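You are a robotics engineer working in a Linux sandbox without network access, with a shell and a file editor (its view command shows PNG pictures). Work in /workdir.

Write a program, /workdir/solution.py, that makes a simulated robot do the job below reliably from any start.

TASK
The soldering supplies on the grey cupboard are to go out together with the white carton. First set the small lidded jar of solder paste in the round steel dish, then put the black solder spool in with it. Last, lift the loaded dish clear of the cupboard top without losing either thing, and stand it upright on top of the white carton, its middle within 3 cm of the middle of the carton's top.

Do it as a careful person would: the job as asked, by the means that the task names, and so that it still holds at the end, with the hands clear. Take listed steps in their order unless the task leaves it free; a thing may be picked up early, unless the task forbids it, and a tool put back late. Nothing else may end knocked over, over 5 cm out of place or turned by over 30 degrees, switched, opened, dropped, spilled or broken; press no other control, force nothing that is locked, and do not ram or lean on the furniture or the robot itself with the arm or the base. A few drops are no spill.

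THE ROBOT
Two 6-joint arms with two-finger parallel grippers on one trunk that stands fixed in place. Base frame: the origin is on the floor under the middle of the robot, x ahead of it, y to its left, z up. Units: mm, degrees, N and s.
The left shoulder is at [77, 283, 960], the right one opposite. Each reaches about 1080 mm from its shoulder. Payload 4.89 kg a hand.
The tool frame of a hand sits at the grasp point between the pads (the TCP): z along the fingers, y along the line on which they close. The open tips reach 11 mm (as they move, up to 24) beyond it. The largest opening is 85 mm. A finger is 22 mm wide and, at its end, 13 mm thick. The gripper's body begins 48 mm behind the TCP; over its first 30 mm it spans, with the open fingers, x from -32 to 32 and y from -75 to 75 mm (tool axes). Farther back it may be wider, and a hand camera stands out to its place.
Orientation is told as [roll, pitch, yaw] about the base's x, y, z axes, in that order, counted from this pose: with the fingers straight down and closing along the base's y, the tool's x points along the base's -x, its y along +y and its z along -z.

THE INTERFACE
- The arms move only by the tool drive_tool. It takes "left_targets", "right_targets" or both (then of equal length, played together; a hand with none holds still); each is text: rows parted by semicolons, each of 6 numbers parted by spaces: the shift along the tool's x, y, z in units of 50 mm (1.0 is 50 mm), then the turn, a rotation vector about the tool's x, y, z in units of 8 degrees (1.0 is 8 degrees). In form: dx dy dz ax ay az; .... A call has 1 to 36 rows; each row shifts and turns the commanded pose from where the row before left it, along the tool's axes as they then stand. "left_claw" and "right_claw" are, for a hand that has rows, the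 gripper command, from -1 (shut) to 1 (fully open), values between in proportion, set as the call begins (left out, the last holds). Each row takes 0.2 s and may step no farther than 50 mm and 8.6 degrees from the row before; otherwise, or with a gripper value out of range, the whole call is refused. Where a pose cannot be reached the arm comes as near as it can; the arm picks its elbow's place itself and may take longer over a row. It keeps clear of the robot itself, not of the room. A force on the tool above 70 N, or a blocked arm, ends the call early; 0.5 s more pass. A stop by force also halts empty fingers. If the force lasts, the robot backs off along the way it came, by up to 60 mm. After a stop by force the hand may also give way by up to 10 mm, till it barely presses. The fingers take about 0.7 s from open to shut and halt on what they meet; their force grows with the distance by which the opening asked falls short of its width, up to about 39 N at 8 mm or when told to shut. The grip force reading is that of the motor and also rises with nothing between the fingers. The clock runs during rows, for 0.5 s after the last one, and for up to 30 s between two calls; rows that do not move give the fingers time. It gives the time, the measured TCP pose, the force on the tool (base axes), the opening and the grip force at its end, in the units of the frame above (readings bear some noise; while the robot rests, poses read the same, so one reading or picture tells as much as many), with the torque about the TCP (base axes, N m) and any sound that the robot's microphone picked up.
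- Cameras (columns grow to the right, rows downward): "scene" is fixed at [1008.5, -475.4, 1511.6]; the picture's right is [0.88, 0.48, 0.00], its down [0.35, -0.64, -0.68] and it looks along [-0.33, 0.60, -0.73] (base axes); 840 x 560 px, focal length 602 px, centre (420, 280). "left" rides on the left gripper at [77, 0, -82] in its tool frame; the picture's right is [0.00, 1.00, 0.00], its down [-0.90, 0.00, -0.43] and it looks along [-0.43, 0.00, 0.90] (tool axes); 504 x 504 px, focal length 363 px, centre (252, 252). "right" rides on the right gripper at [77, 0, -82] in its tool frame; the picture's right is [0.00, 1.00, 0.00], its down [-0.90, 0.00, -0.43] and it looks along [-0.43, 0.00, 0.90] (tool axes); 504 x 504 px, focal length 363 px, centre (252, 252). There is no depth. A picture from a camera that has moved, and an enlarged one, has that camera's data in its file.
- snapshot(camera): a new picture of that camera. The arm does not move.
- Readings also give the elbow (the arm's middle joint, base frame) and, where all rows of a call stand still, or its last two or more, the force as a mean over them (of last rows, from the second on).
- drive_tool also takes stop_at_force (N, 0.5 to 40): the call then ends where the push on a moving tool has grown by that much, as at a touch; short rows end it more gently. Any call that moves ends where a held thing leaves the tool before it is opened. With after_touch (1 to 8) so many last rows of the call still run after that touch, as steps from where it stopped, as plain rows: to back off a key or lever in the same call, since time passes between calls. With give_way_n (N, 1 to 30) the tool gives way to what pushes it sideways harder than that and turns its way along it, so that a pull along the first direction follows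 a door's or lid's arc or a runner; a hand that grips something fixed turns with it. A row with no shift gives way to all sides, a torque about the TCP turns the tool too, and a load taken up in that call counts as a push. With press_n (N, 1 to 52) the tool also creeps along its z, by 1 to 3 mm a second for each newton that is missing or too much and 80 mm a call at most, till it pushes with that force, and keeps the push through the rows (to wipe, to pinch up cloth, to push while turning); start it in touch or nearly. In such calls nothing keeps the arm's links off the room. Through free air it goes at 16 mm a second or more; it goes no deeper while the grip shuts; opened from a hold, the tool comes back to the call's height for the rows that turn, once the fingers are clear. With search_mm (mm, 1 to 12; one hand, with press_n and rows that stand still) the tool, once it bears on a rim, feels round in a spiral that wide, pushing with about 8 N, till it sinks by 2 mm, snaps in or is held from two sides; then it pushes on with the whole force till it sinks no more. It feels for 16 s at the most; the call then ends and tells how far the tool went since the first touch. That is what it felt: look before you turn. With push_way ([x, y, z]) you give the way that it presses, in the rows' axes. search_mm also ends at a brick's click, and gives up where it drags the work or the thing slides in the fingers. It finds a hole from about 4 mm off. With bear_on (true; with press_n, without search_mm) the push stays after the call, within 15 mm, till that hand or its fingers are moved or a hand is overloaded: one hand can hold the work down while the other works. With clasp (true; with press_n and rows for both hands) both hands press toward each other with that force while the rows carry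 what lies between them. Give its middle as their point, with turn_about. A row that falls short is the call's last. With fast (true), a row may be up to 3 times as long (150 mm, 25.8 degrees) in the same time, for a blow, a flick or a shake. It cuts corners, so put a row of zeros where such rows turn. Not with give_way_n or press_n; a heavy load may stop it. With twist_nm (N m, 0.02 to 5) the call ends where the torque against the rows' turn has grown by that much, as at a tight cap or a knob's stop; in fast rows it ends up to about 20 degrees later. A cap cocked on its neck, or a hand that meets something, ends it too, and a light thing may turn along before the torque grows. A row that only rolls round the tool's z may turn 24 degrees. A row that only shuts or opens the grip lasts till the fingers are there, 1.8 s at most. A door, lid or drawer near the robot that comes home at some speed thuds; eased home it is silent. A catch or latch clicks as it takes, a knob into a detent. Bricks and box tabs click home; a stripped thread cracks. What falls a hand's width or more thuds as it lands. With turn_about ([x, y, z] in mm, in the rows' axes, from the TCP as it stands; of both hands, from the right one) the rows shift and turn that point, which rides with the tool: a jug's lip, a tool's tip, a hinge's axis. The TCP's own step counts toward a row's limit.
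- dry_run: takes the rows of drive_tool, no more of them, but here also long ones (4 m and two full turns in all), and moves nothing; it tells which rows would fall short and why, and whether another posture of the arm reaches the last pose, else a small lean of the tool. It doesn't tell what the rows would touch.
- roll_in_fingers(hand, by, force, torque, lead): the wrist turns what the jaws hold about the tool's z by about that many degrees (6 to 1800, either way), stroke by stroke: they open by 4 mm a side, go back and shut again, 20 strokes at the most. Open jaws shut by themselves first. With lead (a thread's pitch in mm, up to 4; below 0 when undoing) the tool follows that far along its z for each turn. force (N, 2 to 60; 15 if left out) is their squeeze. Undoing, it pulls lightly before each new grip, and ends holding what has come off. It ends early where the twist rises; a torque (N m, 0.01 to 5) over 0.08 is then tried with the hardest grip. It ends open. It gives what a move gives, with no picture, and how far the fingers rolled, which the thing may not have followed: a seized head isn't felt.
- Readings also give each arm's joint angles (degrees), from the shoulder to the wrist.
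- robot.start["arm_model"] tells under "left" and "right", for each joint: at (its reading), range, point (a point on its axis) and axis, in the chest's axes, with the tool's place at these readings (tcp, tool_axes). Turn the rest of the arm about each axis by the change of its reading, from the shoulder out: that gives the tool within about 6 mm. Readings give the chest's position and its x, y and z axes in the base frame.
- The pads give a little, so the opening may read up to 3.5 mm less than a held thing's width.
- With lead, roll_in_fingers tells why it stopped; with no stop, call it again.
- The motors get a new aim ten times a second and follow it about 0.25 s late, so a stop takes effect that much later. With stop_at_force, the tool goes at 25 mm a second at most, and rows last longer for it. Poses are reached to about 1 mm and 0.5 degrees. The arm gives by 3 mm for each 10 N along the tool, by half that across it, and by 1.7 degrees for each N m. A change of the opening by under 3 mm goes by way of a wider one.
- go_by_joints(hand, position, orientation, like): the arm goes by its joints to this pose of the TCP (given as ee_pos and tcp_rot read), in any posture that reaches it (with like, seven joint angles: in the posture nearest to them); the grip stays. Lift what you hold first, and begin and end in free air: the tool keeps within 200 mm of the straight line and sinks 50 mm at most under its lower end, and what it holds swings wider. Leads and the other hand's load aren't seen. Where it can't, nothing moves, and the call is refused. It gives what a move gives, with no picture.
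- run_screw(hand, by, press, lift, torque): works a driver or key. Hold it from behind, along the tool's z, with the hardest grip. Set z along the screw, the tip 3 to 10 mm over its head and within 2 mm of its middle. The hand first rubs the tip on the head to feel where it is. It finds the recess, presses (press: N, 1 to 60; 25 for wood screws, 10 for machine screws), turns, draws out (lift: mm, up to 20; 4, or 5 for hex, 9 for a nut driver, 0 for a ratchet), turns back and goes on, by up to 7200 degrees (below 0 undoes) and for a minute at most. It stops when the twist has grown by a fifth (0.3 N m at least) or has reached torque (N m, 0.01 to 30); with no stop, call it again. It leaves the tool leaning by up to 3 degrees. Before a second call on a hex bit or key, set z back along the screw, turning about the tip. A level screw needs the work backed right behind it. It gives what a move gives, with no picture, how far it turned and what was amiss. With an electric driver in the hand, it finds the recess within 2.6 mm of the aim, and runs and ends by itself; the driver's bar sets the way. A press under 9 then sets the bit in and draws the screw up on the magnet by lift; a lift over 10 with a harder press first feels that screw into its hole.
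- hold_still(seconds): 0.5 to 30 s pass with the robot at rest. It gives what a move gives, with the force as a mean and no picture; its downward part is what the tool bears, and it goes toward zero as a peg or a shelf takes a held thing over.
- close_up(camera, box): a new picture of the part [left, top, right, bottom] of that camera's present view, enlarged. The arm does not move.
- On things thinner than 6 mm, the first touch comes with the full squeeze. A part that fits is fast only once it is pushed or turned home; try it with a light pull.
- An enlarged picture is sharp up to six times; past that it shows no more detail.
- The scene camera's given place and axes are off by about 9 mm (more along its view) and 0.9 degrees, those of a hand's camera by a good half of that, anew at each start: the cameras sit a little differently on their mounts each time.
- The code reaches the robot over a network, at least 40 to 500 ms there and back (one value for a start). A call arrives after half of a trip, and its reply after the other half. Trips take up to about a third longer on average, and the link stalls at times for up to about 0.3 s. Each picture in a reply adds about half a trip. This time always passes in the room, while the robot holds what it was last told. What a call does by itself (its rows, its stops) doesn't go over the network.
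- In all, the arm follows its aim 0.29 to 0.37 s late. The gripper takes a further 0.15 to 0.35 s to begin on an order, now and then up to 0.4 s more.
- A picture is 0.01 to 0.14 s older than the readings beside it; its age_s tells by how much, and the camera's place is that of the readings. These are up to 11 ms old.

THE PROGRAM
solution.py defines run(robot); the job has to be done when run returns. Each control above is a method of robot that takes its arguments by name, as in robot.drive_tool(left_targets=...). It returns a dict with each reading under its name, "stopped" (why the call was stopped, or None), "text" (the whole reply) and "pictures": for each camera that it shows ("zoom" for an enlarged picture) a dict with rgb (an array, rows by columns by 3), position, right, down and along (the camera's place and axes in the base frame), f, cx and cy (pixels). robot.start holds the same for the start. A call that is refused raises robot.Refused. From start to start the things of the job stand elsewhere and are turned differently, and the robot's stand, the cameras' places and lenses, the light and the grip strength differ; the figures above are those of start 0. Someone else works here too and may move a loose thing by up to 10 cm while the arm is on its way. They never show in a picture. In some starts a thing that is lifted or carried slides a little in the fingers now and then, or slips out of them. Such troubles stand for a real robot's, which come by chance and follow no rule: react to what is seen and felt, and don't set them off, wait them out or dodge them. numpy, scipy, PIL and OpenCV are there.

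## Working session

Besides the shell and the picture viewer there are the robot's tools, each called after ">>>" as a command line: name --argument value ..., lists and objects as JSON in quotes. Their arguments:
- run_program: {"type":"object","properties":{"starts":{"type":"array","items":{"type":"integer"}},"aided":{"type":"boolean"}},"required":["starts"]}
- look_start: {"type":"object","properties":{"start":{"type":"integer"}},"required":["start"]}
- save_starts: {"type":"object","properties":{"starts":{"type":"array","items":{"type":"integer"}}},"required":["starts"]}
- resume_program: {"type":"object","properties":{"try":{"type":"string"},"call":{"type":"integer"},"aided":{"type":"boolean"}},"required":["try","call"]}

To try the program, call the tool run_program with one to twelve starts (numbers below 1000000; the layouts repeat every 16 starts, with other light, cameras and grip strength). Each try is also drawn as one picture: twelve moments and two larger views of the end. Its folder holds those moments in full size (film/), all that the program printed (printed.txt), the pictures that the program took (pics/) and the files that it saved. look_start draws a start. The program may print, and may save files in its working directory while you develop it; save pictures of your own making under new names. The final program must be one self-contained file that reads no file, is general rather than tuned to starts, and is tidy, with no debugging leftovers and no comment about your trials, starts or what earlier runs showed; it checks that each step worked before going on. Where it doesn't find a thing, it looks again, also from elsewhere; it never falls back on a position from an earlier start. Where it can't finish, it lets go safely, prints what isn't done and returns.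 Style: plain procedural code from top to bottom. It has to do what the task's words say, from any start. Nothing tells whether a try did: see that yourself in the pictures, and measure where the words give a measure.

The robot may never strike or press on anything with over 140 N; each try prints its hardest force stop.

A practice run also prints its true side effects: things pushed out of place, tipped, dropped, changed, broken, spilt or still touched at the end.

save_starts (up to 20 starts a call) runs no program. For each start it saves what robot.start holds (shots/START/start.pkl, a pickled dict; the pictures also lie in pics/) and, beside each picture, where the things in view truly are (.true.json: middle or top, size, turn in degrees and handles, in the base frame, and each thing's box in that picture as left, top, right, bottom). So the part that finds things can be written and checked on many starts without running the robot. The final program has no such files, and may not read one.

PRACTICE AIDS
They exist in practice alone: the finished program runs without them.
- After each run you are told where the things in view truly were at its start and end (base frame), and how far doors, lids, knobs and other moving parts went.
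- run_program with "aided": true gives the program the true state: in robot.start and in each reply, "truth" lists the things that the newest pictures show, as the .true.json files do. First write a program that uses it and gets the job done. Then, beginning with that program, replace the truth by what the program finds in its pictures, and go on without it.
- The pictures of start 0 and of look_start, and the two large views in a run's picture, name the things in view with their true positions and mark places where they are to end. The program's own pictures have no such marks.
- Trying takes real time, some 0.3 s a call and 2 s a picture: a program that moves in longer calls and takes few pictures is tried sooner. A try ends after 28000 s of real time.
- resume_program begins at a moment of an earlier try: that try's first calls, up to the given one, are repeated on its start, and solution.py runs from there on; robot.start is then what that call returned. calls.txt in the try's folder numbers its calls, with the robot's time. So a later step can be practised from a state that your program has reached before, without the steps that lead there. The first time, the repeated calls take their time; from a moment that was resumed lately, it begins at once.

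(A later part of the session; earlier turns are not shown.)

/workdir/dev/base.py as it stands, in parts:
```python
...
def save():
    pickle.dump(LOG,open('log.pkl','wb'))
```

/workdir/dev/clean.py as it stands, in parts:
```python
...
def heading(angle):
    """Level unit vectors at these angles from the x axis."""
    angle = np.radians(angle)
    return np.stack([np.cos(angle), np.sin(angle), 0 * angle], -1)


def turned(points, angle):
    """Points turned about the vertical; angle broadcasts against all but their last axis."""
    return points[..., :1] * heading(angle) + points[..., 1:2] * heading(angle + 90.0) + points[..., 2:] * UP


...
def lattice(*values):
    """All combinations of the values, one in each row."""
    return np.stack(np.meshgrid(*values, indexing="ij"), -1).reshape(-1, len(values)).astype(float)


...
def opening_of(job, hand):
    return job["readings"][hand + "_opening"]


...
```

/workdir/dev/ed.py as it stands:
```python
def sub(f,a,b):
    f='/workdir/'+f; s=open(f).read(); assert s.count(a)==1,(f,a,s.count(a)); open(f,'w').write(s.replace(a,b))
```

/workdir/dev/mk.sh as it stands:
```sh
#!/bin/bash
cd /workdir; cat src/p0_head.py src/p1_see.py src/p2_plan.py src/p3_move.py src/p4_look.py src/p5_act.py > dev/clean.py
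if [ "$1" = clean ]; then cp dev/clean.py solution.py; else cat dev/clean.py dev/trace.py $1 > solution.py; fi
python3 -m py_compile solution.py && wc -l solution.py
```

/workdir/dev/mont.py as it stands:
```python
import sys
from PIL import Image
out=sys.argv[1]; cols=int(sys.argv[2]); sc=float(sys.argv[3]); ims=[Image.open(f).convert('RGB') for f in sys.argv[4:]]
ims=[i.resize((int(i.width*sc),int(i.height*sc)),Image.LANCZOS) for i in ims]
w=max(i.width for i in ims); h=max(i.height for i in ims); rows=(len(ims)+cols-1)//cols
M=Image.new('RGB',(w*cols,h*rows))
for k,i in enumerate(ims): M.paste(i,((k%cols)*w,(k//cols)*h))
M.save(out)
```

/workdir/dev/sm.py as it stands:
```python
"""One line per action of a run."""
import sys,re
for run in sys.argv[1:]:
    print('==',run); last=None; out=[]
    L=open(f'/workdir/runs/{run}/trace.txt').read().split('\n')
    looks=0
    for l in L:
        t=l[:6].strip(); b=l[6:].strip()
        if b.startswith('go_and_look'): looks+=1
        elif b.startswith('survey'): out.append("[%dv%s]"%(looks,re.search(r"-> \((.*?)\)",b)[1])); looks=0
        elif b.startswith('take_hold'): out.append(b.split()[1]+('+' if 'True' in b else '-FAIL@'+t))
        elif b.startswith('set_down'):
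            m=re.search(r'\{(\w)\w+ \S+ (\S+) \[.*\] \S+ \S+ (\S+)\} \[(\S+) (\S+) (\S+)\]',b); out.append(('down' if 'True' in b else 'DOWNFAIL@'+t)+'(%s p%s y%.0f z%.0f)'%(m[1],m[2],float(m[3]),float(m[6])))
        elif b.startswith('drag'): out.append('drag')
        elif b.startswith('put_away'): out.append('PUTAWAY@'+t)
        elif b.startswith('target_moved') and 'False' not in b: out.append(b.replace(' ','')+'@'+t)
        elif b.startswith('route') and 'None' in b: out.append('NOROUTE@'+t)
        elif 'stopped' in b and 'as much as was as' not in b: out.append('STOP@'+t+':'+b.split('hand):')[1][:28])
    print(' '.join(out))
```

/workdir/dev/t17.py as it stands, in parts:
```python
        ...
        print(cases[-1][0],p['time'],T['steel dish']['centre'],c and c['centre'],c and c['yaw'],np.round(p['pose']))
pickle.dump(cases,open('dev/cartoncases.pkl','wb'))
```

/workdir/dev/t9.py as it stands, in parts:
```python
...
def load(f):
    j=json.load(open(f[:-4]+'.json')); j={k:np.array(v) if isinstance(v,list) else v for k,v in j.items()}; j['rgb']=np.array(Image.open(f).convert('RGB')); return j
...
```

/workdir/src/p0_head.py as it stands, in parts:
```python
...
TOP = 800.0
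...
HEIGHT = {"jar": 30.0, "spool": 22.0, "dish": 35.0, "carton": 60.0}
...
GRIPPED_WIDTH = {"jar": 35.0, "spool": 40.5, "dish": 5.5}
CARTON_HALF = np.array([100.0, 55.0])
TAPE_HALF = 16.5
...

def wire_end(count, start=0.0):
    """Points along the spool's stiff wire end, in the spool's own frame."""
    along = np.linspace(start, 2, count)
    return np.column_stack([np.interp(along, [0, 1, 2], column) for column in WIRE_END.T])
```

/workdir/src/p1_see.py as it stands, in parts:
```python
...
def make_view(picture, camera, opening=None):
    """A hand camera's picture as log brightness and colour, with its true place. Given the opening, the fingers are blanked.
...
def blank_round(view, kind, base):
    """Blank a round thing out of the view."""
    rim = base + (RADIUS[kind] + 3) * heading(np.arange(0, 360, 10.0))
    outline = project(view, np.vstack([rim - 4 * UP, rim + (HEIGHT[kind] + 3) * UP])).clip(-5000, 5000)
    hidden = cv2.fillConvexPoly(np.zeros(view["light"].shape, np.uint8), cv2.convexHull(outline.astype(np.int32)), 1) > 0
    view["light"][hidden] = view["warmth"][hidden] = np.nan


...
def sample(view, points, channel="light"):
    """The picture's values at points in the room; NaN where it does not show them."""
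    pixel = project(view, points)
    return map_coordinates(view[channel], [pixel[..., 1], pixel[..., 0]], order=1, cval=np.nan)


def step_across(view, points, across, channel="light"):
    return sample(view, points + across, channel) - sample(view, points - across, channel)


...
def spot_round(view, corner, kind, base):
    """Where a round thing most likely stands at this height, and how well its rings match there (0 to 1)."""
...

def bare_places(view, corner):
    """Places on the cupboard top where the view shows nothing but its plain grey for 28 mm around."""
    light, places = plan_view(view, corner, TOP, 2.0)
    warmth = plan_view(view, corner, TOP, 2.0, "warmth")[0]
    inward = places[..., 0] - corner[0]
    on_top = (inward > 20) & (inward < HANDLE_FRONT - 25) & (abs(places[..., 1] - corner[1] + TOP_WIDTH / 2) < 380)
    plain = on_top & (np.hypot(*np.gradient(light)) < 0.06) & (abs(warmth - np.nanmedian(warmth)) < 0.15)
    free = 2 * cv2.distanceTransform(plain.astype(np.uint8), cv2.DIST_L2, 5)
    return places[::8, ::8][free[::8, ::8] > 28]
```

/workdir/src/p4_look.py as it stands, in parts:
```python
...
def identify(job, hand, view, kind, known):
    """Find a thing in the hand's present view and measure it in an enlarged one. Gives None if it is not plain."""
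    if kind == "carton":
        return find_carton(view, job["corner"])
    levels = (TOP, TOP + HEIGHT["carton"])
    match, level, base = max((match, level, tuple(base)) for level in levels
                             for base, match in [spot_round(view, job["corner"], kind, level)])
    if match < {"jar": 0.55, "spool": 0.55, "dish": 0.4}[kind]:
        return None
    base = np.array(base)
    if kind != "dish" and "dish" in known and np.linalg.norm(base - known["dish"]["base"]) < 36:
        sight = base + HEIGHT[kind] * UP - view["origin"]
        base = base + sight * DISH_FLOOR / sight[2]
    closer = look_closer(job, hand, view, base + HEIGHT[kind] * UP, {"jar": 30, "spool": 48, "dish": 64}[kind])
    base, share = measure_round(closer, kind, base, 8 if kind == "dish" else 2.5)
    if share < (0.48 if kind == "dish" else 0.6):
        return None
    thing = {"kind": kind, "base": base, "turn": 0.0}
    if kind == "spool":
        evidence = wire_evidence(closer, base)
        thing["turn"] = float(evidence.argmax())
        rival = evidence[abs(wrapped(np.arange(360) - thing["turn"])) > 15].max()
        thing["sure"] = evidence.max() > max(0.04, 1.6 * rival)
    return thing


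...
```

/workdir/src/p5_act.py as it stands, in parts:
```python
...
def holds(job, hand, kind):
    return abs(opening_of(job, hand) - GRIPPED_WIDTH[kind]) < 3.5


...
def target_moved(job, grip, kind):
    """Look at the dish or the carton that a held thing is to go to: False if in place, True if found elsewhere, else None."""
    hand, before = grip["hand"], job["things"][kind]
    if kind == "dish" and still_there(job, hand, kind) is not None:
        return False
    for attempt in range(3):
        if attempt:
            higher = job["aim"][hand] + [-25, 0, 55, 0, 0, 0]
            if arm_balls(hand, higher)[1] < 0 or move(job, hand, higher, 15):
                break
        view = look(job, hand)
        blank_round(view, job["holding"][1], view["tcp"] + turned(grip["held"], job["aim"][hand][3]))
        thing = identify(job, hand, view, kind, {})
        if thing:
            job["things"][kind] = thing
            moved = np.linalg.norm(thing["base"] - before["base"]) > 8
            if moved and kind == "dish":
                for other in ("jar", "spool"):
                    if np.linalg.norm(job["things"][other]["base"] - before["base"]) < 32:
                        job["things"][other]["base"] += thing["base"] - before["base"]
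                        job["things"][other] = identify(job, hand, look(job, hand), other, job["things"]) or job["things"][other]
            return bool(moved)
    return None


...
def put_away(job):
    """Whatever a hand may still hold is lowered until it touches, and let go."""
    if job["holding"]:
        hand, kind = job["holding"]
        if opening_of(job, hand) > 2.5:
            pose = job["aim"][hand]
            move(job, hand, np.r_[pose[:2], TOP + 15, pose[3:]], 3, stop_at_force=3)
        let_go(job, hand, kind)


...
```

```bash
cd /workdir && cat > dev/t18.py <<'E'
import sys,pickle,glob,numpy as np
sys.path.insert(0,'dev'); from clean import *
from PIL import Image, ImageDraw
cases=pickle.load(open('dev/cartoncases.pkl','rb'))
def edges_in_place(view, carton):
    length, width = CARTON_HALF
    edges = [((x, y), (0, 1)) for y in (-width, -TAPE_HALF, TAPE_HALF, width) for x in np.linspace(-95, 95, 39)]
    edges += [((x, y), (1, 0)) for x in (-length, length) for y in np.linspace(-50, 50, 39)]
    points, across = (turned(np.pad(np.array(part, float), ((0, 0), (0, 1))), carton["turn"]) for part in zip(*edges))
    offsets = np.arange(-15, 15.1, 1.0)
    at = (carton["base"] + HEIGHT["carton"] * UP + points)[:, None] + offsets[:, None] * across[:, None]
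    step = abs(step_across(view, at, 1.5 * across[:, None]))
    near = np.nan_to_num(step[:, abs(offsets) <= 4]).max(1)
    far = np.nan_to_num(step[:, abs(offsets) >= 7]).max(1)
    seen = np.isfinite(step[:, abs(offsets) <= 4]).all(1)
    return (seen & (near > 0.05) & (near > far)).reshape(6, -1).sum(1), seen.reshape(6, -1).sum(1)
rng=np.random.default_rng(0); ims=[]
for name,t,pic,cam,op,dish,c,yaw,pose in cases:
    v=make_view(pic,cam,op); blank_round(v,'dish',np.array(dish)-[0,0,18])
    carton={'base':np.array([c[0],c[1],800.]),'turn':yaw}
    h,s=edges_in_place(v,carton)
    fa=[]
    for k in range(300):
        a=rng.uniform(0,360); r=rng.uniform(25,100)
        h2,s2=edges_in_place(v,{'base':carton['base']+r*heading(a),'turn':yaw+rng.uniform(-10,10)*(k%2)})
        fa.append((h2.sum()/max(s2.sum(),1),h2.sum()))
    fa=np.array(fa)
    print(name,t,h,s,'%.2f'%(h.sum()/max(s.sum(),1)),'wrong: p50 %.2f p95 %.2f p99 %.2f'%tuple(np.percentile(fa[:,0],[50,95,99])), (fa[:,0]>0.5).mean())
    im=np.asarray(pic['rgb']).copy(); im[np.isnan(v['light'])]//=2; ims.append(Image.fromarray(im))
for i,k in enumerate([1,5,16,19,0,21]): ims[k].save(f'/tmp/c{i}.png')
E
python3 dev/t18.py; python3 dev/mont.py /tmp/m.png 3 0.8 /tmp/c[0-5].png
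```

```text
015_start56 214.7 [ 1 10 10  7 29  0] [24 10 10  8 39  0] 0.63 wrong: p50 0.20 p95 0.52 p99 0.83 0.06333333333333334
015_start57 257.0 [ 2  7  0  0 12  0] [32  7  0  0 12  0] 0.41 wrong: p50 0.12 p95 1.00 p99 1.00 0.12
015_start57 259.7 [ 4  4  0  0 17 21] [26  4  0  0 17 22] 0.67 wrong: p50 0.14 p95 0.62 p99 1.00 0.07333333333333333
015_start57 262.4 [ 5  0  0  0 12 12] [20  0  0  0 12 12] 0.66 wrong: p50 0.13 p95 0.51 p99 1.00 0.05333333333333334
015_start57 337.8 [ 1  9  6  0 21  0] [21  9  6  0 37  0] 0.51 wrong: p50 0.19 p95 0.47 p99 0.59 0.02666666666666667
015_start59 166.6 [ 9  9 10 14  0 36] [ 9  9 10 14  0 36] 1.00 wrong: p50 0.11 p95 0.70 p99 0.82 0.15666666666666668
015_start64 119.9 [ 1  9  4  0 20  0] [31  9  4  0 32  0] 0.45 wrong: p50 0.17 p95 0.48 p99 0.67 0.04666666666666667
015_start65 174.8 [ 7  9  2  0 13  0] [27  9  2  0 26  0] 0.48 wrong: p50 0.17 p95 1.00 p99 1.00 0.08
015_start70 130.2 [ 5  8  1  0 15  0] [28  8  1  0 26  0] 0.46 wrong: p50 0.14 p95 0.51 p99 1.00 0.05333333333333334
016_start66 138.3 [ 1  9  5  0 22  0] [21  9  5  0 39  0] 0.50 wrong: p50 0.18 p95 0.54 p99 0.62 0.06666666666666667
016_start67 261.1 [ 1  9  5  0 21  0] [26  9  5  0 35  0] 0.48 wrong: p50 0.17 p95 0.50 p99 0.61 0.05
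016_start68 132.3 [ 1  9  6  1 20  0] [27  9  6  3 39  0] 0.44 wrong: p50 0.19 p95 0.46 p99 0.56 0.023333333333333334
016_start69 151.1 [ 2 10  7  0 27  0] [25 10  7  0 39  0] 0.57 wrong: p50 0.19 p95 0.52 p99 0.69 0.06
016_start71 157.9 [ 4  9  2  0 15  0] [27  9  2  0 26  0] 0.47 wrong: p50 0.13 p95 0.61 p99 1.00 0.07666666666666666
016_start74 175.8 [ 1  9  7  0 21  0] [23  9  7  0 38  0] 0.49 wrong: p50 0.19 p95 0.56 p99 0.70 0.06666666666666667
016_start76 145.0 [ 1  9  6  0 32  0] [23  9  6  0 37  0] 0.64 wrong: p50 0.17 p95 0.51 p99 0.77 0.05333333333333334
016_start78 133.2 [0 0 4 2 0 3] [ 0  0  4 26  0  3] 0.27 wrong: p50 0.17 p95 0.76 p99 1.00 0.10333333333333333
016_start78 135.7 [ 0  1  5  6 24  9] [ 0  1  5 23 24  9] 0.73 wrong: p50 0.14 p95 0.72 p99 1.00 0.09333333333333334
016_start78 138.2 [ 0  0  2  7 18  3] [ 0  0  2 17 18  3] 0.75 wrong: p50 0.15 p95 0.53 p99 1.00 0.06666666666666667
016_start78 185.5 [ 0  2  8  2 17  0] [ 0  2  8 14 17  0] 0.71 wrong: p50 0.15 p95 0.78 p99 1.00 0.13
016_start78 187.7 [ 0  2  6  1 35  0] [ 0  2  6 10 35  0] 0.83 wrong: p50 0.19 p95 0.68 p99 0.81 0.11333333333333333
016_start79 130.1 [14  9  6  0 31  0] [32  9  6  0 33  0] 0.75 wrong: p50 0.12 p95 0.54 p99 0.66 0.1
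```

View /tmp/m.png

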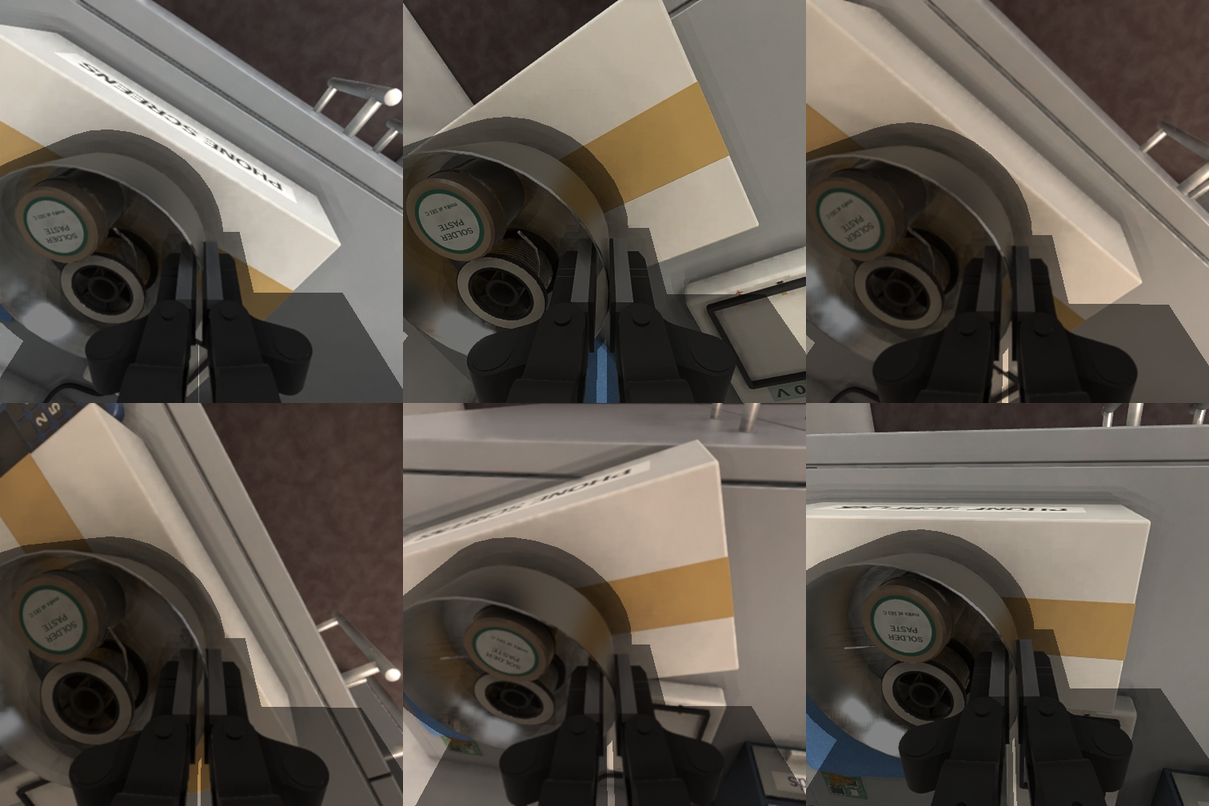

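```bash
cd /workdir && cat > dev/t18.py <<'E'
import sys,pickle,glob,numpy as np
sys.path.insert(0,'dev'); from clean import *
cases=pickle.load(open('dev/cartoncases.pkl','rb'))
def tape(view, carton):
    places = lattice(np.arange(-120, 121, 3), np.arange(-48, 49, 3), [HEIGHT["carton"]])
    warmth = sample(view, carton["base"] + turned(places, carton["turn"]), "warmth")
    off_tape = (abs(places[:, :2]) - [CARTON_HALF[0], TAPE_HALF]).max(1)
    on, beside = (warmth[np.isfinite(warmth) & part] for part in (off_tape < -4, off_tape > 5))
    if len(on)<8: return len(on),0,0,0
    plain=np.median(beside)
    return len(on), np.mean(on>plain+0.35), np.mean(beside>plain+0.35), np.median(on)-plain
rng=np.random.default_rng(0); ims=[]
ok=lambda r: r[0]>=8 and r[1]>0.85 and r[2]<0.04
for name,t,pic,cam,op,dish,c,yaw,pose in cases:
    v=make_view(pic,cam,op); blank_round(v,'dish',np.array(dish)-[0,0,18])
    carton={'base':np.array([c[0],c[1],800.]),'turn':yaw}
    r=tape(v,carton)
    fa=[]
    for k in range(400):
        a=rng.uniform(0,360); d=rng.uniform(25,100)
        fa.append(ok(tape(v,{'base':carton['base']+d*heading(a),'turn':yaw+rng.uniform(-10,10)*(k%2)})))
    near=[ok(tape(v,{'base':carton['base']+3*heading(a),'turn':yaw})) for a in range(0,360,45)]
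    print(name,t,np.round(r,2),ok(r),'3mm off ok',np.mean(near),'false',np.mean(fa))
E
python3 dev/t18.py
```

```text
015_start56 214.7 [136.     1.     0.     0.54] True 3mm off ok 1.0 false 0.0
015_start57 257.0 [41.    1.    0.    0.49] True 3mm off ok 1.0 false 0.035
015_start57 259.7 [22.    1.    0.    0.51] True 3mm off ok 1.0 false 0.0
015_start57 262.4 [0 0 0 0] False 3mm off ok 0.0 false 0.0
015_start57 337.8 [114.     1.     0.     0.51] True 3mm off ok 1.0 false 0.0
015_start59 166.6 [130.     1.     0.     0.56] True 3mm off ok 1.0 false 0.0
015_start64 119.9 [100.     1.     0.     0.52] True 3mm off ok 1.0 false 0.0
015_start65 174.8 [77.    1.    0.    0.53] True 3mm off ok 1.0 false 0.005
015_start70 130.2 [71.    1.    0.    0.52] True 3mm off ok 1.0 false 0.0125
016_start66 138.3 [112.     1.     0.     0.52] True 3mm off ok 1.0 false 0.0
016_start67 261.1 [114.     1.     0.     0.51] True 3mm off ok 1.0 false 0.0
016_start68 132.3 [120.     1.     0.     0.52] True 3mm off ok 1.0 false 0.0
016_start69 151.1 [130.     1.     0.     0.53] True 3mm off ok 1.0 false 0.0
016_start71 157.9 [80.    1.    0.    0.53] True 3mm off ok 1.0 false 0.0125
016_start74 175.8 [120.     1.     0.     0.51] True 3mm off ok 1.0 false 0.0
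016_start76 145.0 [114.    1.    0.    0.6] True 3mm off ok 1.0 false 0.0
016_start78 133.2 [21.    1.    0.    0.45] True 3mm off ok 1.0 false 0.0375
016_start78 135.7 [41.   1.   0.   0.5] True 3mm off ok 1.0 false 0.0
016_start78 138.2 [4 0 0 0] False 3mm off ok 0.25 false 0.0
016_start78 185.5 [93.    1.    0.    0.47] True 3mm off ok 1.0 false 0.0275
016_start78 187.7 [60.   1.   0.   0.5] True 3mm off ok 1.0 false 0.0
016_start79 130.1 [112.     1.     0.     0.54] True 3mm off ok 1.0 false 0.0
numpy/_core/fromnumeric.py:3860: RuntimeWarning: Mean of empty slice.
  return _methods._mean(a, axis=axis, dtype=dtype,
numpy/_core/_methods.py:144: RuntimeWarning: invalid value encountered in divide
  ret = ret.dtype.type(ret / rcount)
numpy/_core/_methods.py:144: RuntimeWarning: invalid value encountered in scalar divide
  ret = ret.dtype.type(ret / rcount)
```

```bash
cd /workdir && cat > /tmp/e.py <<'E'
exec(open('dev/ed.py').read())
sub('src/p1_see.py','''def bare_places(view, corner):''','''def tape_in_place(view, carton):
    """Whether what shows of the carton's top has its tape just where it was."""
    places = lattice(np.arange(-120, 121, 3), np.arange(-48, 49, 3), [HEIGHT["carton"]])
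    warmth = sample(view, carton["base"] + turned(places, carton["turn"]), "warmth")
    off_tape = (abs(places[:, :2]) - [CARTON_HALF[0], TAPE_HALF]).max(1)
    on, beside = (warmth[np.isfinite(warmth) & part] for part in (off_tape < -4, off_tape > 5))
    if min(len(on), len(beside)) < 8:
        return False
    orange = np.median(beside) + 0.25
    return np.mean(on > orange) > 0.85 and np.mean(beside > orange) < 0.04


def bare_places(view, corner):''')
sub('src/p5_act.py','''        thing = identify(job, hand, view, kind, {})
        if thing:''','''        if kind == "carton" and tape_in_place(view, before):
            return False
        thing = identify(job, hand, view, kind, {})
        if thing:''')
sub('src/p5_act.py','''    return abs(opening_of(job, hand) - GRIPPED_WIDTH[kind]) < 3.5''','''    return -4.3 < opening_of(job, hand) - GRIPPED_WIDTH[kind] < 3.5''')
sub('src/p5_act.py','''opening_of(job, hand) > 2.5:''','''opening_of(job, hand) > 1:''')
sub('src/p4_look.py','''    levels = (TOP, TOP + HEIGHT["carton"])
    match, level, base = max((match, level, tuple(base)) for level in levels
                             for base, match in [spot_round(view, job["corner"], kind, level)])
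    if match < {"jar": 0.55, "spool": 0.55, "dish": 0.4}[kind]:
        return None
    base = np.array(base)
''','''    base, match = None, {"jar": 0.55, "spool": 0.55, "dish": 0.4}[kind]
    for level in (TOP, TOP + HEIGHT["carton"]):
        place, score = spot_round(view, job["corner"], kind, level)
        if score > match and ("carton" not in known or over_carton(place, known["carton"]) == (level > TOP)):
            base, match = place, score
    if base is None:
        return None
''')
sub('src/p0_head.py','''def wire_end(count''','''def over_carton(point, carton):
    return (abs(turned(point - carton["base"], -carton["turn"])[:2]) < CARTON_HALF + 8).all()


def wire_end(count''')
E
python3 /tmp/e.py && dev/mk.sh
```

```text
1122 solution.py
```

>>> run_program --starts '[80,81,82,83,84,85,86,87,88,89,90,91]' --aided true

```text
start 80: the program ran to its end; ended at 138 s after 99 calls; force stops 0; side effects: none; picture: runs/018_start80/film.png
truly, at the start (base frame, mm): solder paste jar middle [920.0, 150.0, 814.0], turned -90.0 degrees; steel dish middle [834.0, 44.0, 818.0], turned 55.0 degrees; solder spool middle [844.0, 171.0, 815.0], turned -29.0 degrees; sealed carton of phone screens middle [830.0, -140.0, 830.0], turned -90.0 degrees; flat battery middle [850.0, 260.0, 802.0], turned -94.0 degrees; new battery middle [850.0, 350.0, 802.0], turned -84.0 degrees
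truly, at the end (base frame, mm): solder paste jar middle [805.0, -135.0, 878.0], turned -90.0 degrees; steel dish middle [830.0, -140.0, 878.0], turned 55.0 degrees; solder spool middle [843.0, -141.0, 879.0], turned 1.0 degrees; sealed carton of phone screens middle [830.0, -140.0, 830.0], turned -90.0 degrees
truly, parts that move: buzzers drawer slides from 0 (shut) to 113 (open) mm: 0 at the start, 0 to 0 on the way, 0 at the end; shields drawer slides from 0 (shut) to 113 (open) mm: -0 at the start, -0 to -0 on the way, -0 at the end; speakers drawer slides from 0 (shut) to 113 (open) mm: -0 at the start, -0 to -0 on the way, -0 at the end; flex strips drawer slides from 0 (shut) to 113 (open) mm: 0 at the start, 0 to 0 on the way, 0 at the end; sockets drawer slides from 0 (shut) to 113 (open) mm: -0 at the start, -0 to -0 on the way, -0 at the end; antennas drawer slides from 0 (shut) to 113 (open) mm: -0 at the start, -0 to -0 on the way, -0 at the end; picks drawer slides from 0 (shut) to 113 (open) mm: 0 at the start, 0 to 0 on the way, 0 at the end; sim trays drawer slides from 0 (shut) to 113 (open) mm: 0 at the start, 0 to 0 on the way, 0 at the end
The jar and the spool are in the dish, and the dish stands on the middle of the carton.

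start 81: the program ran to its end; ended at 147 s after 106 calls; force stops 0; side effects: none; picture: runs/018_start81/film.png
truly, at the start (base frame, mm): solder paste jar middle [920.0, 100.0, 814.0], turned -90.0 degrees; steel dish middle [850.0, 0.0, 818.0], turned -90.0 degrees; solder spool middle [796.0, 101.0, 815.0], turned 60.0 degrees; sealed carton of phone screens middle [830.0, -190.0, 830.0], turned -90.0 degrees
truly, at the end (base frame, mm): solder paste jar middle [805.0, -195.0, 878.0], turned -79.0 degrees; steel dish middle [829.0, -190.0, 878.0], turned -69.0 degrees; solder spool middle [844.0, -190.0, 879.0], turned 21.0 degrees; sealed carton of phone screens middle [830.0, -190.0, 830.0], turned -90.0 degrees
truly, parts that move: buzzers drawer slides from 0 (shut) to 113 (open) mm: 0 at the start, 0 to 0 on the way, 0 at the end; shields drawer slides from 0 (shut) to 113 (open) mm: -0 at the start, -0 to -0 on the way, -0 at the end; speakers drawer slides from 0 (shut) to 113 (open) mm: -0 at the start, -0 to -0 on the way, -0 at the end; flex strips drawer slides from 0 (shut) to 113 (open) mm: 0 at the start, 0 to 0 on the way, 0 at the end; sockets drawer slides from 0 (shut) to 113 (open) mm: -0 at the start, -0 to -0 on the way, -0 at the end; antennas drawer slides from 0 (shut) to 113 (open) mm: -0 at the start, -0 to -0 on the way, -0 at the end; picks drawer slides from 0 (shut) to 113 (open) mm: 0 at the start, 0 to 0 on the way, 0 at the end; lenses drawer slides from 0 (shut) to 113 (open) mm: -0 at the start, -0 to -0 on the way, -0 at the end
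The jar and the spool are in the dish, and the dish stands on the middle of the carton.

start 82: the program ran to its end; ended at 136 s after 100 calls; force stops 0; side effects: none; picture: runs/018_start82/film.png
truly, at the start (base frame, mm): solder paste jar middle [920.0, 150.0, 814.0], turned -90.0 degrees; steel dish middle [850.0, 50.0, 818.0], turned -90.0 degrees; solder spool middle [801.0, 176.0, 815.0], turned 179.0 degrees; sealed carton of phone screens middle [830.0, -140.0, 830.0], turned -90.0 degrees; blue keypad phone middle [830.0, -310.0, 806.0], turned -90.0 degrees
truly, at the end (base frame, mm): solder paste jar middle [806.0, -149.0, 878.0], turned -56.0 degrees; steel dish middle [830.0, -140.0, 878.0], turned -57.0 degrees; solder spool middle [838.0, -140.0, 879.0], turned -72.0 degrees; sealed carton of phone screens middle [830.0, -140.0, 830.0], turned -90.0 degrees
truly, parts that move: buzzers drawer slides from 0 (shut) to 113 (open) mm: 0 at the start, 0 to 0 on the way, 0 at the end; shields drawer slides from 0 (shut) to 113 (open) mm: -0 at the start, -0 to -0 on the way, -0 at the end; speakers drawer slides from 0 (shut) to 113 (open) mm: -0 at the start, -0 to -0 on the way, -0 at the end; flex strips drawer slides from 0 (shut) to 113 (open) mm: 0 at the start, 0 to 0 on the way, 0 at the end; sockets drawer slides from 0 (shut) to 113 (open) mm: -0 at the start, -0 to -0 on the way, -0 at the end; antennas drawer slides from 0 (shut) to 113 (open) mm: -0 at the start, -0 to -0 on the way, -0 at the end; picks drawer slides from 0 (shut) to 113 (open) mm: 0 at the start, 0 to 0 on the way, 0 at the end; sim trays drawer slides from 0 (shut) to 113 (open) mm: 0 at the start, 0 to 0 on the way, 0 at the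 end
The jar and the spool are in the dish, and the dish stands on the middle of the carton.

start 83: the program ran to its end; ended at 209 s after 139 calls; force stops 0; side effects: none; picture: runs/018_start83/film.png
truly, at the start (base frame, mm): solder paste jar middle [920.0, 150.0, 814.0], turned -90.0 degrees; steel dish middle [805.0, 62.0, 818.0], turned 11.0 degrees; solder spool middle [962.0, 214.0, 815.0], turned 57.0 degrees; sealed carton of phone screens middle [830.0, -140.0, 830.0], turned -90.0 degrees; blue keypad phone middle [830.0, -310.0, 806.0], turned -90.0 degrees
truly, at the end (base frame, mm): solder paste jar middle [807.0, -136.0, 878.0], turned -99.0 degrees; steel dish middle [831.0, -140.0, 878.0], turned 12.0 degrees; solder spool middle [841.0, -147.0, 879.0], turned -2.0 degrees; sealed carton of phone screens middle [830.0, -140.0, 830.0], turned -90.0 degrees
truly, parts that move: buzzers drawer slides from 0 (shut) to 113 (open) mm: 0 at the start, 0 to 0 on the way, 0 at the end; shields drawer slides from 0 (shut) to 113 (open) mm: -0 at the start, -0 to -0 on the way, -0 at the end; speakers drawer slides from 0 (shut) to 113 (open) mm: -0 at the start, -0 to -0 on the way, -0 at the end; flex strips drawer slides from 0 (shut) to 113 (open) mm: 0 at the start, 0 to 0 on the way, 0 at the end; sockets drawer slides from 0 (shut) to 113 (open) mm: -0 at the start, -0 to -0 on the way, -0 at the end; antennas drawer slides from 0 (shut) to 113 (open) mm: -0 at the start, -0 to -0 on the way, -0 at the end; picks drawer slides from 0 (shut) to 113 (open) mm: 0 at the start, 0 to 0 on the way, 0 at the end; sim trays drawer slides from 0 (shut) to 113 (open) mm: 0 at the start, 0 to 0 on the way, 0 at the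 end
The jar and the spool are in the dish, and the dish stands on the middle of the carton.

start 84: the program ran to its end; ended at 177 s after 104 calls; force stops 0; side effects: none; picture: runs/018_start84/film.png
truly, at the start (base frame, mm): solder paste jar middle [920.0, 150.0, 814.0], turned -90.0 degrees; steel dish middle [850.0, 50.0, 818.0], turned -90.0 degrees; solder spool middle [804.0, 183.0, 815.0], turned 176.0 degrees; sealed carton of phone screens middle [830.0, -140.0, 830.0], turned -90.0 degrees; blue keypad phone middle [830.0, -310.0, 806.0], turned -90.0 degrees; flat battery middle [850.0, 260.0, 802.0], turned -94.0 degrees; wiping cloth middle [994.0, -273.0, 803.0]
truly, at the end (base frame, mm): solder paste jar middle [807.0, -146.0, 878.0], turned -61.0 degrees; steel dish middle [831.0, -140.0, 878.0], turned -60.0 degrees; solder spool middle [842.0, -139.0, 879.0], turned -72.0 degrees; sealed carton of phone screens middle [830.0, -140.0, 830.0], turned -90.0 degrees
truly, parts that move: buzzers drawer slides from 0 (shut) to 113 (open) mm: 0 at the start, 0 to 0 on the way, 0 at the end; shields drawer slides from 0 (shut) to 113 (open) mm: -0 at the start, -0 to -0 on the way, -0 at the end; speakers drawer slides from 0 (shut) to 113 (open) mm: -0 at the start, -0 to -0 on the way, -0 at the end; flex strips drawer slides from 0 (shut) to 113 (open) mm: 0 at the start, 0 to 0 on the way, 0 at the end; sockets drawer slides from 0 (shut) to 113 (open) mm: -0 at the start, -0 to -0 on the way, -0 at the end; antennas drawer slides from 0 (shut) to 113 (open) mm: -0 at the start, -0 to -0 on the way, -0 at the end; picks drawer slides from 0 (shut) to 113 (open) mm: 0 at the start, 0 to 0 on the way,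 0 at the end; sim trays drawer slides from 0 (shut) to 113 (open) mm: 0 at the start, 0 to 0 on the way, 0 at the end
The jar and the spool are in the dish, and the dish stands on the middle of the carton.

start 85: the program ran to its end; ended at 163 s after 98 calls; force stops 0; side effects: none; picture: runs/018_start85/film.png
truly, at the start (base frame, mm): solder paste jar middle [920.0, 200.0, 814.0], turned -90.0 degrees; steel dish middle [807.0, 98.0, 818.0], turned 92.0 degrees; solder spool middle [851.0, 212.0, 815.0], turned 144.0 degrees; sealed carton of phone screens middle [822.0, -97.0, 830.0], turned -82.0 degrees; flat battery middle [850.0, 310.0, 802.0], turned -94.0 degrees; new battery middle [850.0, 400.0, 802.0], turned -84.0 degrees; lid middle [920.0, 200.0, 825.0], turned -90.0 degrees; sim trays drawer middle [1069.0, 305.0, 1026.0], slid to 0.0 (shut 0.0, open 113.0); screws drawer middle [1069.0, 394.0, 1026.0], slid to 0.0 (shut 0.0, open 113.0); ports drawer middle [1069.0, 305.0, 974.0], slid to 0.0 (shut 0.0, open 113.0); cameras drawer middle [1069.0, 394.0, 974.0], slid to -0.0 (shut 0.0, open 113.0); speakers drawer middle [1069.0, 216.0, 1026.0], slid to -0.0 (shut 0.0, open 113.0); flex strips drawer middle [1069.0, 216.0, 974.0], slid to 0.0 (shut 0.0, open 113.0); mics drawer middle [1069.0, 305.0, 922.0], slid to 0.0 (shut 0.0, open 113.0); keys drawer middle [1069.0, 394.0, 922.0], slid to 0.0 (shut 0.0, open 113.0)
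truly, at the end (base frame, mm): solder paste jar middle [798.0, -99.0, 878.0], turned -76.0 degrees; steel dish middle [822.0, -97.0, 878.0], turned 104.0 degrees; solder spool middle [835.0, -100.0, 878.0], turned 15.0 degrees; sealed carton of phone screens middle [822.0, -97.0, 830.0], turned -82.0 degrees
truly, parts that move: sim trays drawer slides from 0 (shut) to 113 (open) mm: 0 at the start, 0 to 0 on the way, 0 at the end; screws drawer slides from 0 (shut) to 113 (open) mm: 0 at the start, 0 to 0 on the way, 0 at the end; ports drawer slides from 0 (shut) to 113 (open) mm: 0 at the start, 0 to 0 on the way, 0 at the end; cameras drawer slides from 0 (shut) to 113 (open) mm: -0 at the start, -0 to -0 on the way, -0 at the end; speakers drawer slides from 0 (shut) to 113 (open) mm: -0 at the start, -0 to -0 on the way, -0 at the end; flex strips drawer slides from 0 (shut) to 113 (open) mm: 0 at the start, 0 to 0 on the way, 0 at the end; mics drawer slides from 0 (shut) to 113 (open) mm: 0 at the start, 0 to 0 on the way, 0 at the end; keys drawer slides from 0 (shut) to 113 (open) mm: 0 at the start, 0 to 0 on the way, 0 at the end
The jar and the spool are in the dish, and the dish stands on the middle of the carton.

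start 86: the program ran to its end; ended at 150 s after 101 calls; force stops 0; side effects: none; picture: runs/018_start86/film.png
truly, at the start (base frame, mm): solder paste jar middle [920.0, 100.0, 814.0], turned -90.0 degrees; steel dish middle [911.0, 9.0, 818.0], turned 81.0 degrees; solder spool middle [795.0, 40.0, 815.0], turned -5.0 degrees; sealed carton of phone screens middle [830.0, -190.0, 830.0], turned -90.0 degrees; flat battery middle [850.0, 210.0, 802.0], turned -94.0 degrees; blue keypad phone middle [830.0, -360.0, 806.0], turned -90.0 degrees
truly, at the end (base frame, mm): solder paste jar middle [807.0, -193.0, 878.0], turned -69.0 degrees; steel dish middle [831.0, -190.0, 878.0], turned 98.0 degrees; solder spool middle [843.0, -189.0, 879.0], turned 12.0 degrees; sealed carton of phone screens middle [830.0, -190.0, 830.0], turned -90.0 degrees
truly, parts that move: buzzers drawer slides from 0 (shut) to 113 (open) mm: 0 at the start, 0 to 0 on the way, 0 at the end; shields drawer slides from 0 (shut) to 113 (open) mm: -0 at the start, -0 to -0 on the way, -0 at the end; sockets drawer slides from 0 (shut) to 113 (open) mm: -0 at the start, -0 to -0 on the way, -0 at the end; picks drawer slides from 0 (shut) to 113 (open) mm: 0 at the start, 0 to 0 on the way, 0 at the end; lenses drawer slides from 0 (shut) to 113 (open) mm: -0 at the start, -0 to -0 on the way, -0 at the end; odds drawer slides from 0 (shut) to 113 (open) mm: -0 at the start, -0 to -0 on the way, -0 at the end; clips drawer slides from 0 (shut) to 113 (open) mm: 0 at the start, 0 to 0 on the way, 0 at the end; fuses drawer slides from 0 (shut) to 113 (open) mm: 0 at the start, 0 to 0 on the way, 0 at the end
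The jar and the spool are in the dish, and the dish stands on the middle of the carton.

start 87: the program ran to its end; ended at 162 s after 103 calls; force stops 0; side effects: none; picture: runs/018_start87/film.png
truly, at the start (base frame, mm): solder paste jar middle [920.0, 100.0, 814.0], turned -90.0 degrees; steel dish middle [823.0, -4.0, 818.0], turned 78.0 degrees; solder spool middle [844.0, 118.0, 815.0], turned -5.0 degrees; sealed carton of phone screens middle [830.0, -190.0, 830.0], turned -90.0 degrees; blue keypad phone middle [830.0, -360.0, 806.0], turned -90.0 degrees; flat battery middle [850.0, 210.0, 802.0], turned -94.0 degrees; new battery middle [850.0, 300.0, 802.0], turned -84.0 degrees
truly, at the end (base frame, mm): solder paste jar middle [806.0, -192.0, 878.0], turned -75.0 degrees; steel dish middle [833.0, -190.0, 878.0], turned 94.0 degrees; solder spool middle [845.0, -191.0, 879.0], turned 10.0 degrees; sealed carton of phone screens middle [830.0, -190.0, 830.0], turned -90.0 degrees
truly, parts that move: buzzers drawer slides from 0 (shut) to 113 (open) mm: 0 at the start, 0 to 0 on the way, 0 at the end; shields drawer slides from 0 (shut) to 113 (open) mm: -0 at the start, -0 to -0 on the way, -0 at the end; speakers drawer slides from 0 (shut) to 113 (open) mm: -0 at the start, -0 to -0 on the way, -0 at the end; flex strips drawer slides from 0 (shut) to 113 (open) mm: 0 at the start, 0 to 0 on the way, 0 at the end; sockets drawer slides from 0 (shut) to 113 (open) mm: -0 at the start, -0 to -0 on the way, -0 at the end; antennas drawer slides from 0 (shut) to 113 (open) mm: -0 at the start, -0 to -0 on the way, -0 at the end; picks drawer slides from 0 (shut) to 113 (open) mm: 0 at the start, 0 to 0 on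 the way, 0 at the end; sim trays drawer slides from 0 (shut) to 113 (open) mm: 0 at the start, 0 to 0 on the way, 0 at the end
The jar and the spool are in the dish, and the dish stands on the middle of the carton.

start 88: the program ran to its end; ended at 178 s after 134 calls; force stops 0; side effects: none; picture: runs/018_start88/film.png
truly, at the start (base frame, mm): solder paste jar middle [920.0, 200.0, 814.0], turned -90.0 degrees; steel dish middle [850.0, 100.0, 818.0], turned -90.0 degrees; solder spool middle [946.0, 121.0, 815.0], turned 91.0 degrees; sealed carton of phone screens middle [815.0, -94.0, 830.0], turned -72.0 degrees; flat battery middle [850.0, 310.0, 802.0], turned -94.0 degrees
truly, at the end (base frame, mm): solder paste jar middle [793.0, -93.0, 878.0], turned -89.0 degrees; steel dish middle [816.0, -96.0, 878.0], turned -89.0 degrees; solder spool middle [830.0, -102.0, 878.0], turned 2.0 degrees; sealed carton of phone screens middle [815.0, -94.0, 830.0], turned -72.0 degrees
truly, parts that move: buzzers drawer slides from 0 (shut) to 113 (open) mm: 0 at the start, 0 to 0 on the way, 0 at the end; shields drawer slides from 0 (shut) to 113 (open) mm: -0 at the start, -0 to -0 on the way, -0 at the end; speakers drawer slides from 0 (shut) to 113 (open) mm: -0 at the start, -0 to -0 on the way, -0 at the end; flex strips drawer slides from 0 (shut) to 113 (open) mm: 0 at the start, 0 to 0 on the way, 0 at the end; sockets drawer slides from 0 (shut) to 113 (open) mm: -0 at the start, -0 to -0 on the way, -0 at the end; antennas drawer slides from 0 (shut) to 113 (open) mm: -0 at the start, -0 to -0 on the way, -0 at the end; picks drawer slides from 0 (shut) to 113 (open) mm: 0 at the start, 0 to 0 on the way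, 0 at the end; lenses drawer slides from 0 (shut) to 113 (open) mm: -0 at the start, -0 to -0 on the way, -0 at the end
The jar and the spool are in the dish, and the dish stands on the middle of the carton.

start 89: the program ran to its end; ended at 258 s after 184 calls; force stops 0; side effects: none; picture: runs/018_start89/film.png
truly, at the start (base frame, mm): solder paste jar middle [920.0, 150.0, 814.0], turned -90.0 degrees; steel dish middle [836.0, 36.0, 818.0], turned 10.0 degrees; solder spool middle [773.0, 382.0, 815.0], turned -93.0 degrees; sealed carton of phone screens middle [830.0, -140.0, 830.0], turned -90.0 degrees; new battery middle [850.0, 350.0, 802.0], turned -84.0 degrees; flat battery middle [850.0, 260.0, 802.0], turned -94.0 degrees; blue keypad phone middle [830.0, -310.0, 806.0], turned -90.0 degrees; lid middle [920.0, 150.0, 825.0], turned -90.0 degrees; screws drawer middle [1069.0, 343.0, 1026.0], slid to 0.0 (shut 0.0, open 113.0)
truly, at the end (base frame, mm): solder paste jar middle [806.0, -135.0, 878.0], turned -88.0 degrees; steel dish middle [831.0, -139.0, 878.0], turned 12.0 degrees; solder spool middle [842.0, -139.0, 879.0], turned -2.0 degrees; sealed carton of phone screens middle [830.0, -140.0, 830.0], turned -90.0 degrees
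truly, parts that move: screws drawer slides from 0 (shut) to 113 (open) mm: 0 at the start, 0 to 0 on the way, 0 at the end; sim trays drawer slides from 0 (shut) to 113 (open) mm: 0 at the start, 0 to 0 on the way, 0 at the end; buzzers drawer slides from 0 (shut) to 113 (open) mm: 0 at the start, 0 to 0 on the way, 0 at the end; shields drawer slides from 0 (shut) to 113 (open) mm: -0 at the start, -0 to -0 on the way, -0 at the end; speakers drawer slides from 0 (shut) to 113 (open) mm: -0 at the start, -0 to -0 on the way, -0 at the end; flex strips drawer slides from 0 (shut) to 113 (open) mm: 0 at the start, 0 to 0 on the way, 0 at the end; sockets drawer slides from 0 (shut) to 113 (open) mm: -0 at the start, -0 to -0 on the way, -0 at the end; antennas drawer slides from 0 (shut) to 113 (open) mm: -0 at the start, -0 to -0 on the way, -0 at the end
The jar and the spool are in the dish, and the dish stands on the middle of the carton.

start 90: the program ran to its end; ended at 220 s after 137 calls; force stops 0; side effects: none; picture: runs/018_start90/film.png
truly, at the start (base frame, mm): solder paste jar middle [920.0, 150.0, 814.0], turned -90.0 degrees; steel dish middle [823.0, 29.0, 818.0], turned 86.0 degrees; solder spool middle [928.0, 226.0, 815.0], turned -126.0 degrees; sealed carton of phone screens middle [830.0, -140.0, 830.0], turned -90.0 degrees; blue keypad phone middle [830.0, -310.0, 806.0], turned -90.0 degrees; flat battery middle [850.0, 260.0, 802.0], turned -94.0 degrees; new battery middle [850.0, 350.0, 802.0], turned -84.0 degrees
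truly, at the end (base frame, mm): solder paste jar middle [809.0, -149.0, 878.0], turned -54.0 degrees; steel dish middle [830.0, -140.0, 878.0], turned 119.0 degrees; solder spool middle [840.0, -137.0, 879.0], turned -63.0 degrees; sealed carton of phone screens middle [830.0, -140.0, 830.0], turned -90.0 degrees
truly, parts that move: buzzers drawer slides from 0 (shut) to 113 (open) mm: 0 at the start, 0 to 0 on the way, 0 at the end; shields drawer slides from 0 (shut) to 113 (open) mm: -0 at the start, -0 to -0 on the way, -0 at the end; speakers drawer slides from 0 (shut) to 113 (open) mm: -0 at the start, -0 to -0 on the way, -0 at the end; flex strips drawer slides from 0 (shut) to 113 (open) mm: 0 at the start, 0 to 0 on the way, 0 at the end; sockets drawer slides from 0 (shut) to 113 (open) mm: -0 at the start, -0 to -0 on the way, -0 at the end; antennas drawer slides from 0 (shut) to 113 (open) mm: -0 at the start, -0 to -0 on the way, -0 at the end; picks drawer slides from 0 (shut) to 113 (open) mm: 0 at the start, 0 to 0 on the way, 0 at the end; sim trays drawer slides from 0 (shut) to 113 (open) mm: 0 at the start, 0 to 0 on the way, 0 at the end
The jar and the spool are in the dish, and the dish stands on the middle of the carton.

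start 91: the program ran to its end; ended at 217 s after 161 calls; force stops 0; side effects: none; picture: runs/018_start91/film.png
truly, at the start (base frame, mm): solder paste jar middle [620.0, 150.0, 814.0], turned -90.0 degrees; steel dish middle [512.0, 41.0, 818.0], turned 91.0 degrees; solder spool middle [673.0, 209.0, 815.0], turned -90.0 degrees; sealed carton of phone screens middle [500.0, -150.0, 830.0], turned 91.0 degrees; battery charger plug middle [843.0, -120.0, 930.0], turned -90.0 degrees; wiping cloth middle [694.0, -273.0, 803.0]; blue keypad phone middle [530.0, -310.0, 806.0], turned -90.0 degrees; green circuit board middle [780.0, -310.0, 801.0], turned -90.0 degrees; battery charger middle [690.0, -60.0, 813.0], turned -90.0 degrees; battery charger cord middle [811.0, -104.0, 830.0]; flat battery middle [550.0, 260.0, 802.0], turned -94.0 degrees; shields drawer middle [769.0, 76.0, 974.0], slid to -0.0 (shut 0.0, open 113.0); lid middle [620.0, 150.0, 825.0], turned -90.0 degrees; new battery middle [550.0, 350.0, 802.0], turned -84.0 degrees; sockets drawer middle [769.0, 76.0, 922.0], slid to -0.0 (shut 0.0, open 113.0); ports drawer middle [769.0, 254.0, 974.0], slid to 0.0 (shut 0.0, open 113.0)
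truly, at the end (base frame, mm): solder paste jar middle [476.0, -146.0, 878.0], turned -101.0 degrees; steel dish middle [501.0, -150.0, 878.0], turned 90.0 degrees; solder spool middle [513.0, -151.0, 879.0], turned 0.0 degrees; sealed carton of phone screens middle [500.0, -150.0, 830.0], turned 91.0 degrees; lid middle [476.0, -146.0, 889.0], turned -101.0 degrees; blue keypad phone middle [530.0, -310.0, 806.0], turned -90.0 degrees; flat battery middle [550.0, 260.0, 802.0], turned -94.0 degrees; new battery middle [550.0, 350.0, 802.0], turned -84.0 degrees; charging port board middle [738.0, 254.0, 966.0], turned -90.0 degrees; sim trays drawer middle [769.0, 254.0, 1026.0], slid to 0.0 (shut 0.0, open 113.0); ports drawer middle [769.0, 254.0, 974.0], slid to 0.0 (shut 0.0, open 113.0); wiping cloth middle [694.0, -273.0, 803.0]; flex strips drawer middle [769.0, 165.0, 974.0], slid to 0.0 (shut 0.0, open 113.0)
truly, parts that move: shields drawer slides from 0 (shut) to 113 (open) mm: -0 at the start, -0 to -0 on the way, -0 at the end; sockets drawer slides from 0 (shut) to 113 (open) mm: -0 at the start, -0 to -0 on the way, -0 at the end; ports drawer slides from 0 (shut) to 113 (open) mm: 0 at the start, 0 to 0 on the way, 0 at the end; flex strips drawer slides from 0 (shut) to 113 (open) mm: 0 at the start, 0 to 0 on the way, 0 at the end; cameras drawer slides from 0 (shut) to 113 (open) mm: -0 at the start, -0 to -0 on the way, -0 at the end; mics drawer slides from 0 (shut) to 113 (open) mm: 0 at the start, 0 to 0 on the way, 0 at the end; antennas drawer slides from 0 (shut) to 113 (open) mm: -0 at the start, -0 to -0 on the way, -0 at the end; keys drawer slides from 0 (shut) to 113 (open) mm: 0 at the start, 0 to 0 on the way, 0 at the end
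The jar and the spool are in the dish, and the dish stands on the middle of the carton.
```

```bash
cd /workdir; python3 dev/sm.py $(ls runs | grep ^018)
```

```text
== 018_start80
[1v] jar+ down(l p-10 y-10 z804) [1v] spool+ down(l p0 y-20 z804) [1v] dish+ down(l p-10 y10 z860) [1v]
== 018_start81
[1v] jar+ down(l p-10 y0 z804) [1v] spool+ down(l p-10 y60 z804) [1v] dish+ down(l p-10 y0 z860) [1v]
== 018_start82
[1v] jar+ down(l p-10 y-10 z804) [1v] spool+ down(l p0 y-120 z804) [1v] dish+ down(l p-10 y-30 z860) [1v]
== 018_start83
[4v] jar+ down(l p-10 y0 z804) [4v] drag [1v] spool+ down(l p-10 y50 z804) [1v] dish+ down(l p-10 y0 z860) [1v]
== 018_start84
[1v] jar+ down(l p-10 y-10 z805) [1v] spool+ down(l p0 y-120 z804) [1v] dish+ down(l p-10 y-30 z860) [1v]
== 018_start85
[1v] jar+ down(l p-10 y-10 z804) [1v] spool+ down(l p0 y140 z804) [1v] dish+ down(l p0 y0 z860) [1v]
== 018_start86
[1v] jar+ down(l p-10 y-10 z804) [1v] spool+ down(l p-20 y0 z804) [1v] dish+ down(l p-10 y0 z860) [1v]
== 018_start87
[1v] jar+ down(l p-10 y-10 z805) [1v] spool+ down(l p0 y0 z804) [1v] dish+ down(l p-10 y10 z860) [1v]
== 018_start88
[1v] jar+ down(l p-10 y-10 z804) [1v] spool+ down(l p-10 y-10 z800) [1v] spool+ down(l p0 y20 z804) [1v] dish+ down(l p0 y0 z860) [1v]
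== 018_start89
[6v] jar+ down(l p-10 y-10 z804) [6v] spool+ down(l p40 y-90 z800) [1v] spool-FAIL@173.4 [1v] spool+ down(l p0 y-60 z804) [1v] dish+ down(l p-10 y10 z860) [1v]
== 018_start90
[1v] jar+ down(l p-10 y-10 z804) [1v] spool+ down(l p-20 y30 z800) [1v] spool+ down(l p-10 y-10 z804) [1v] dish+ down(l p-10 y-30 z860) [1v]
== 018_start91
[6v] jar+ down(l p-10 y0 z804) [4v] drag [1v] spool-FAIL@127.6 [1v] spool+ down(r p0 y-80 z804) [1v] dish+ down(r p-10 y10 z860) [1v]
```

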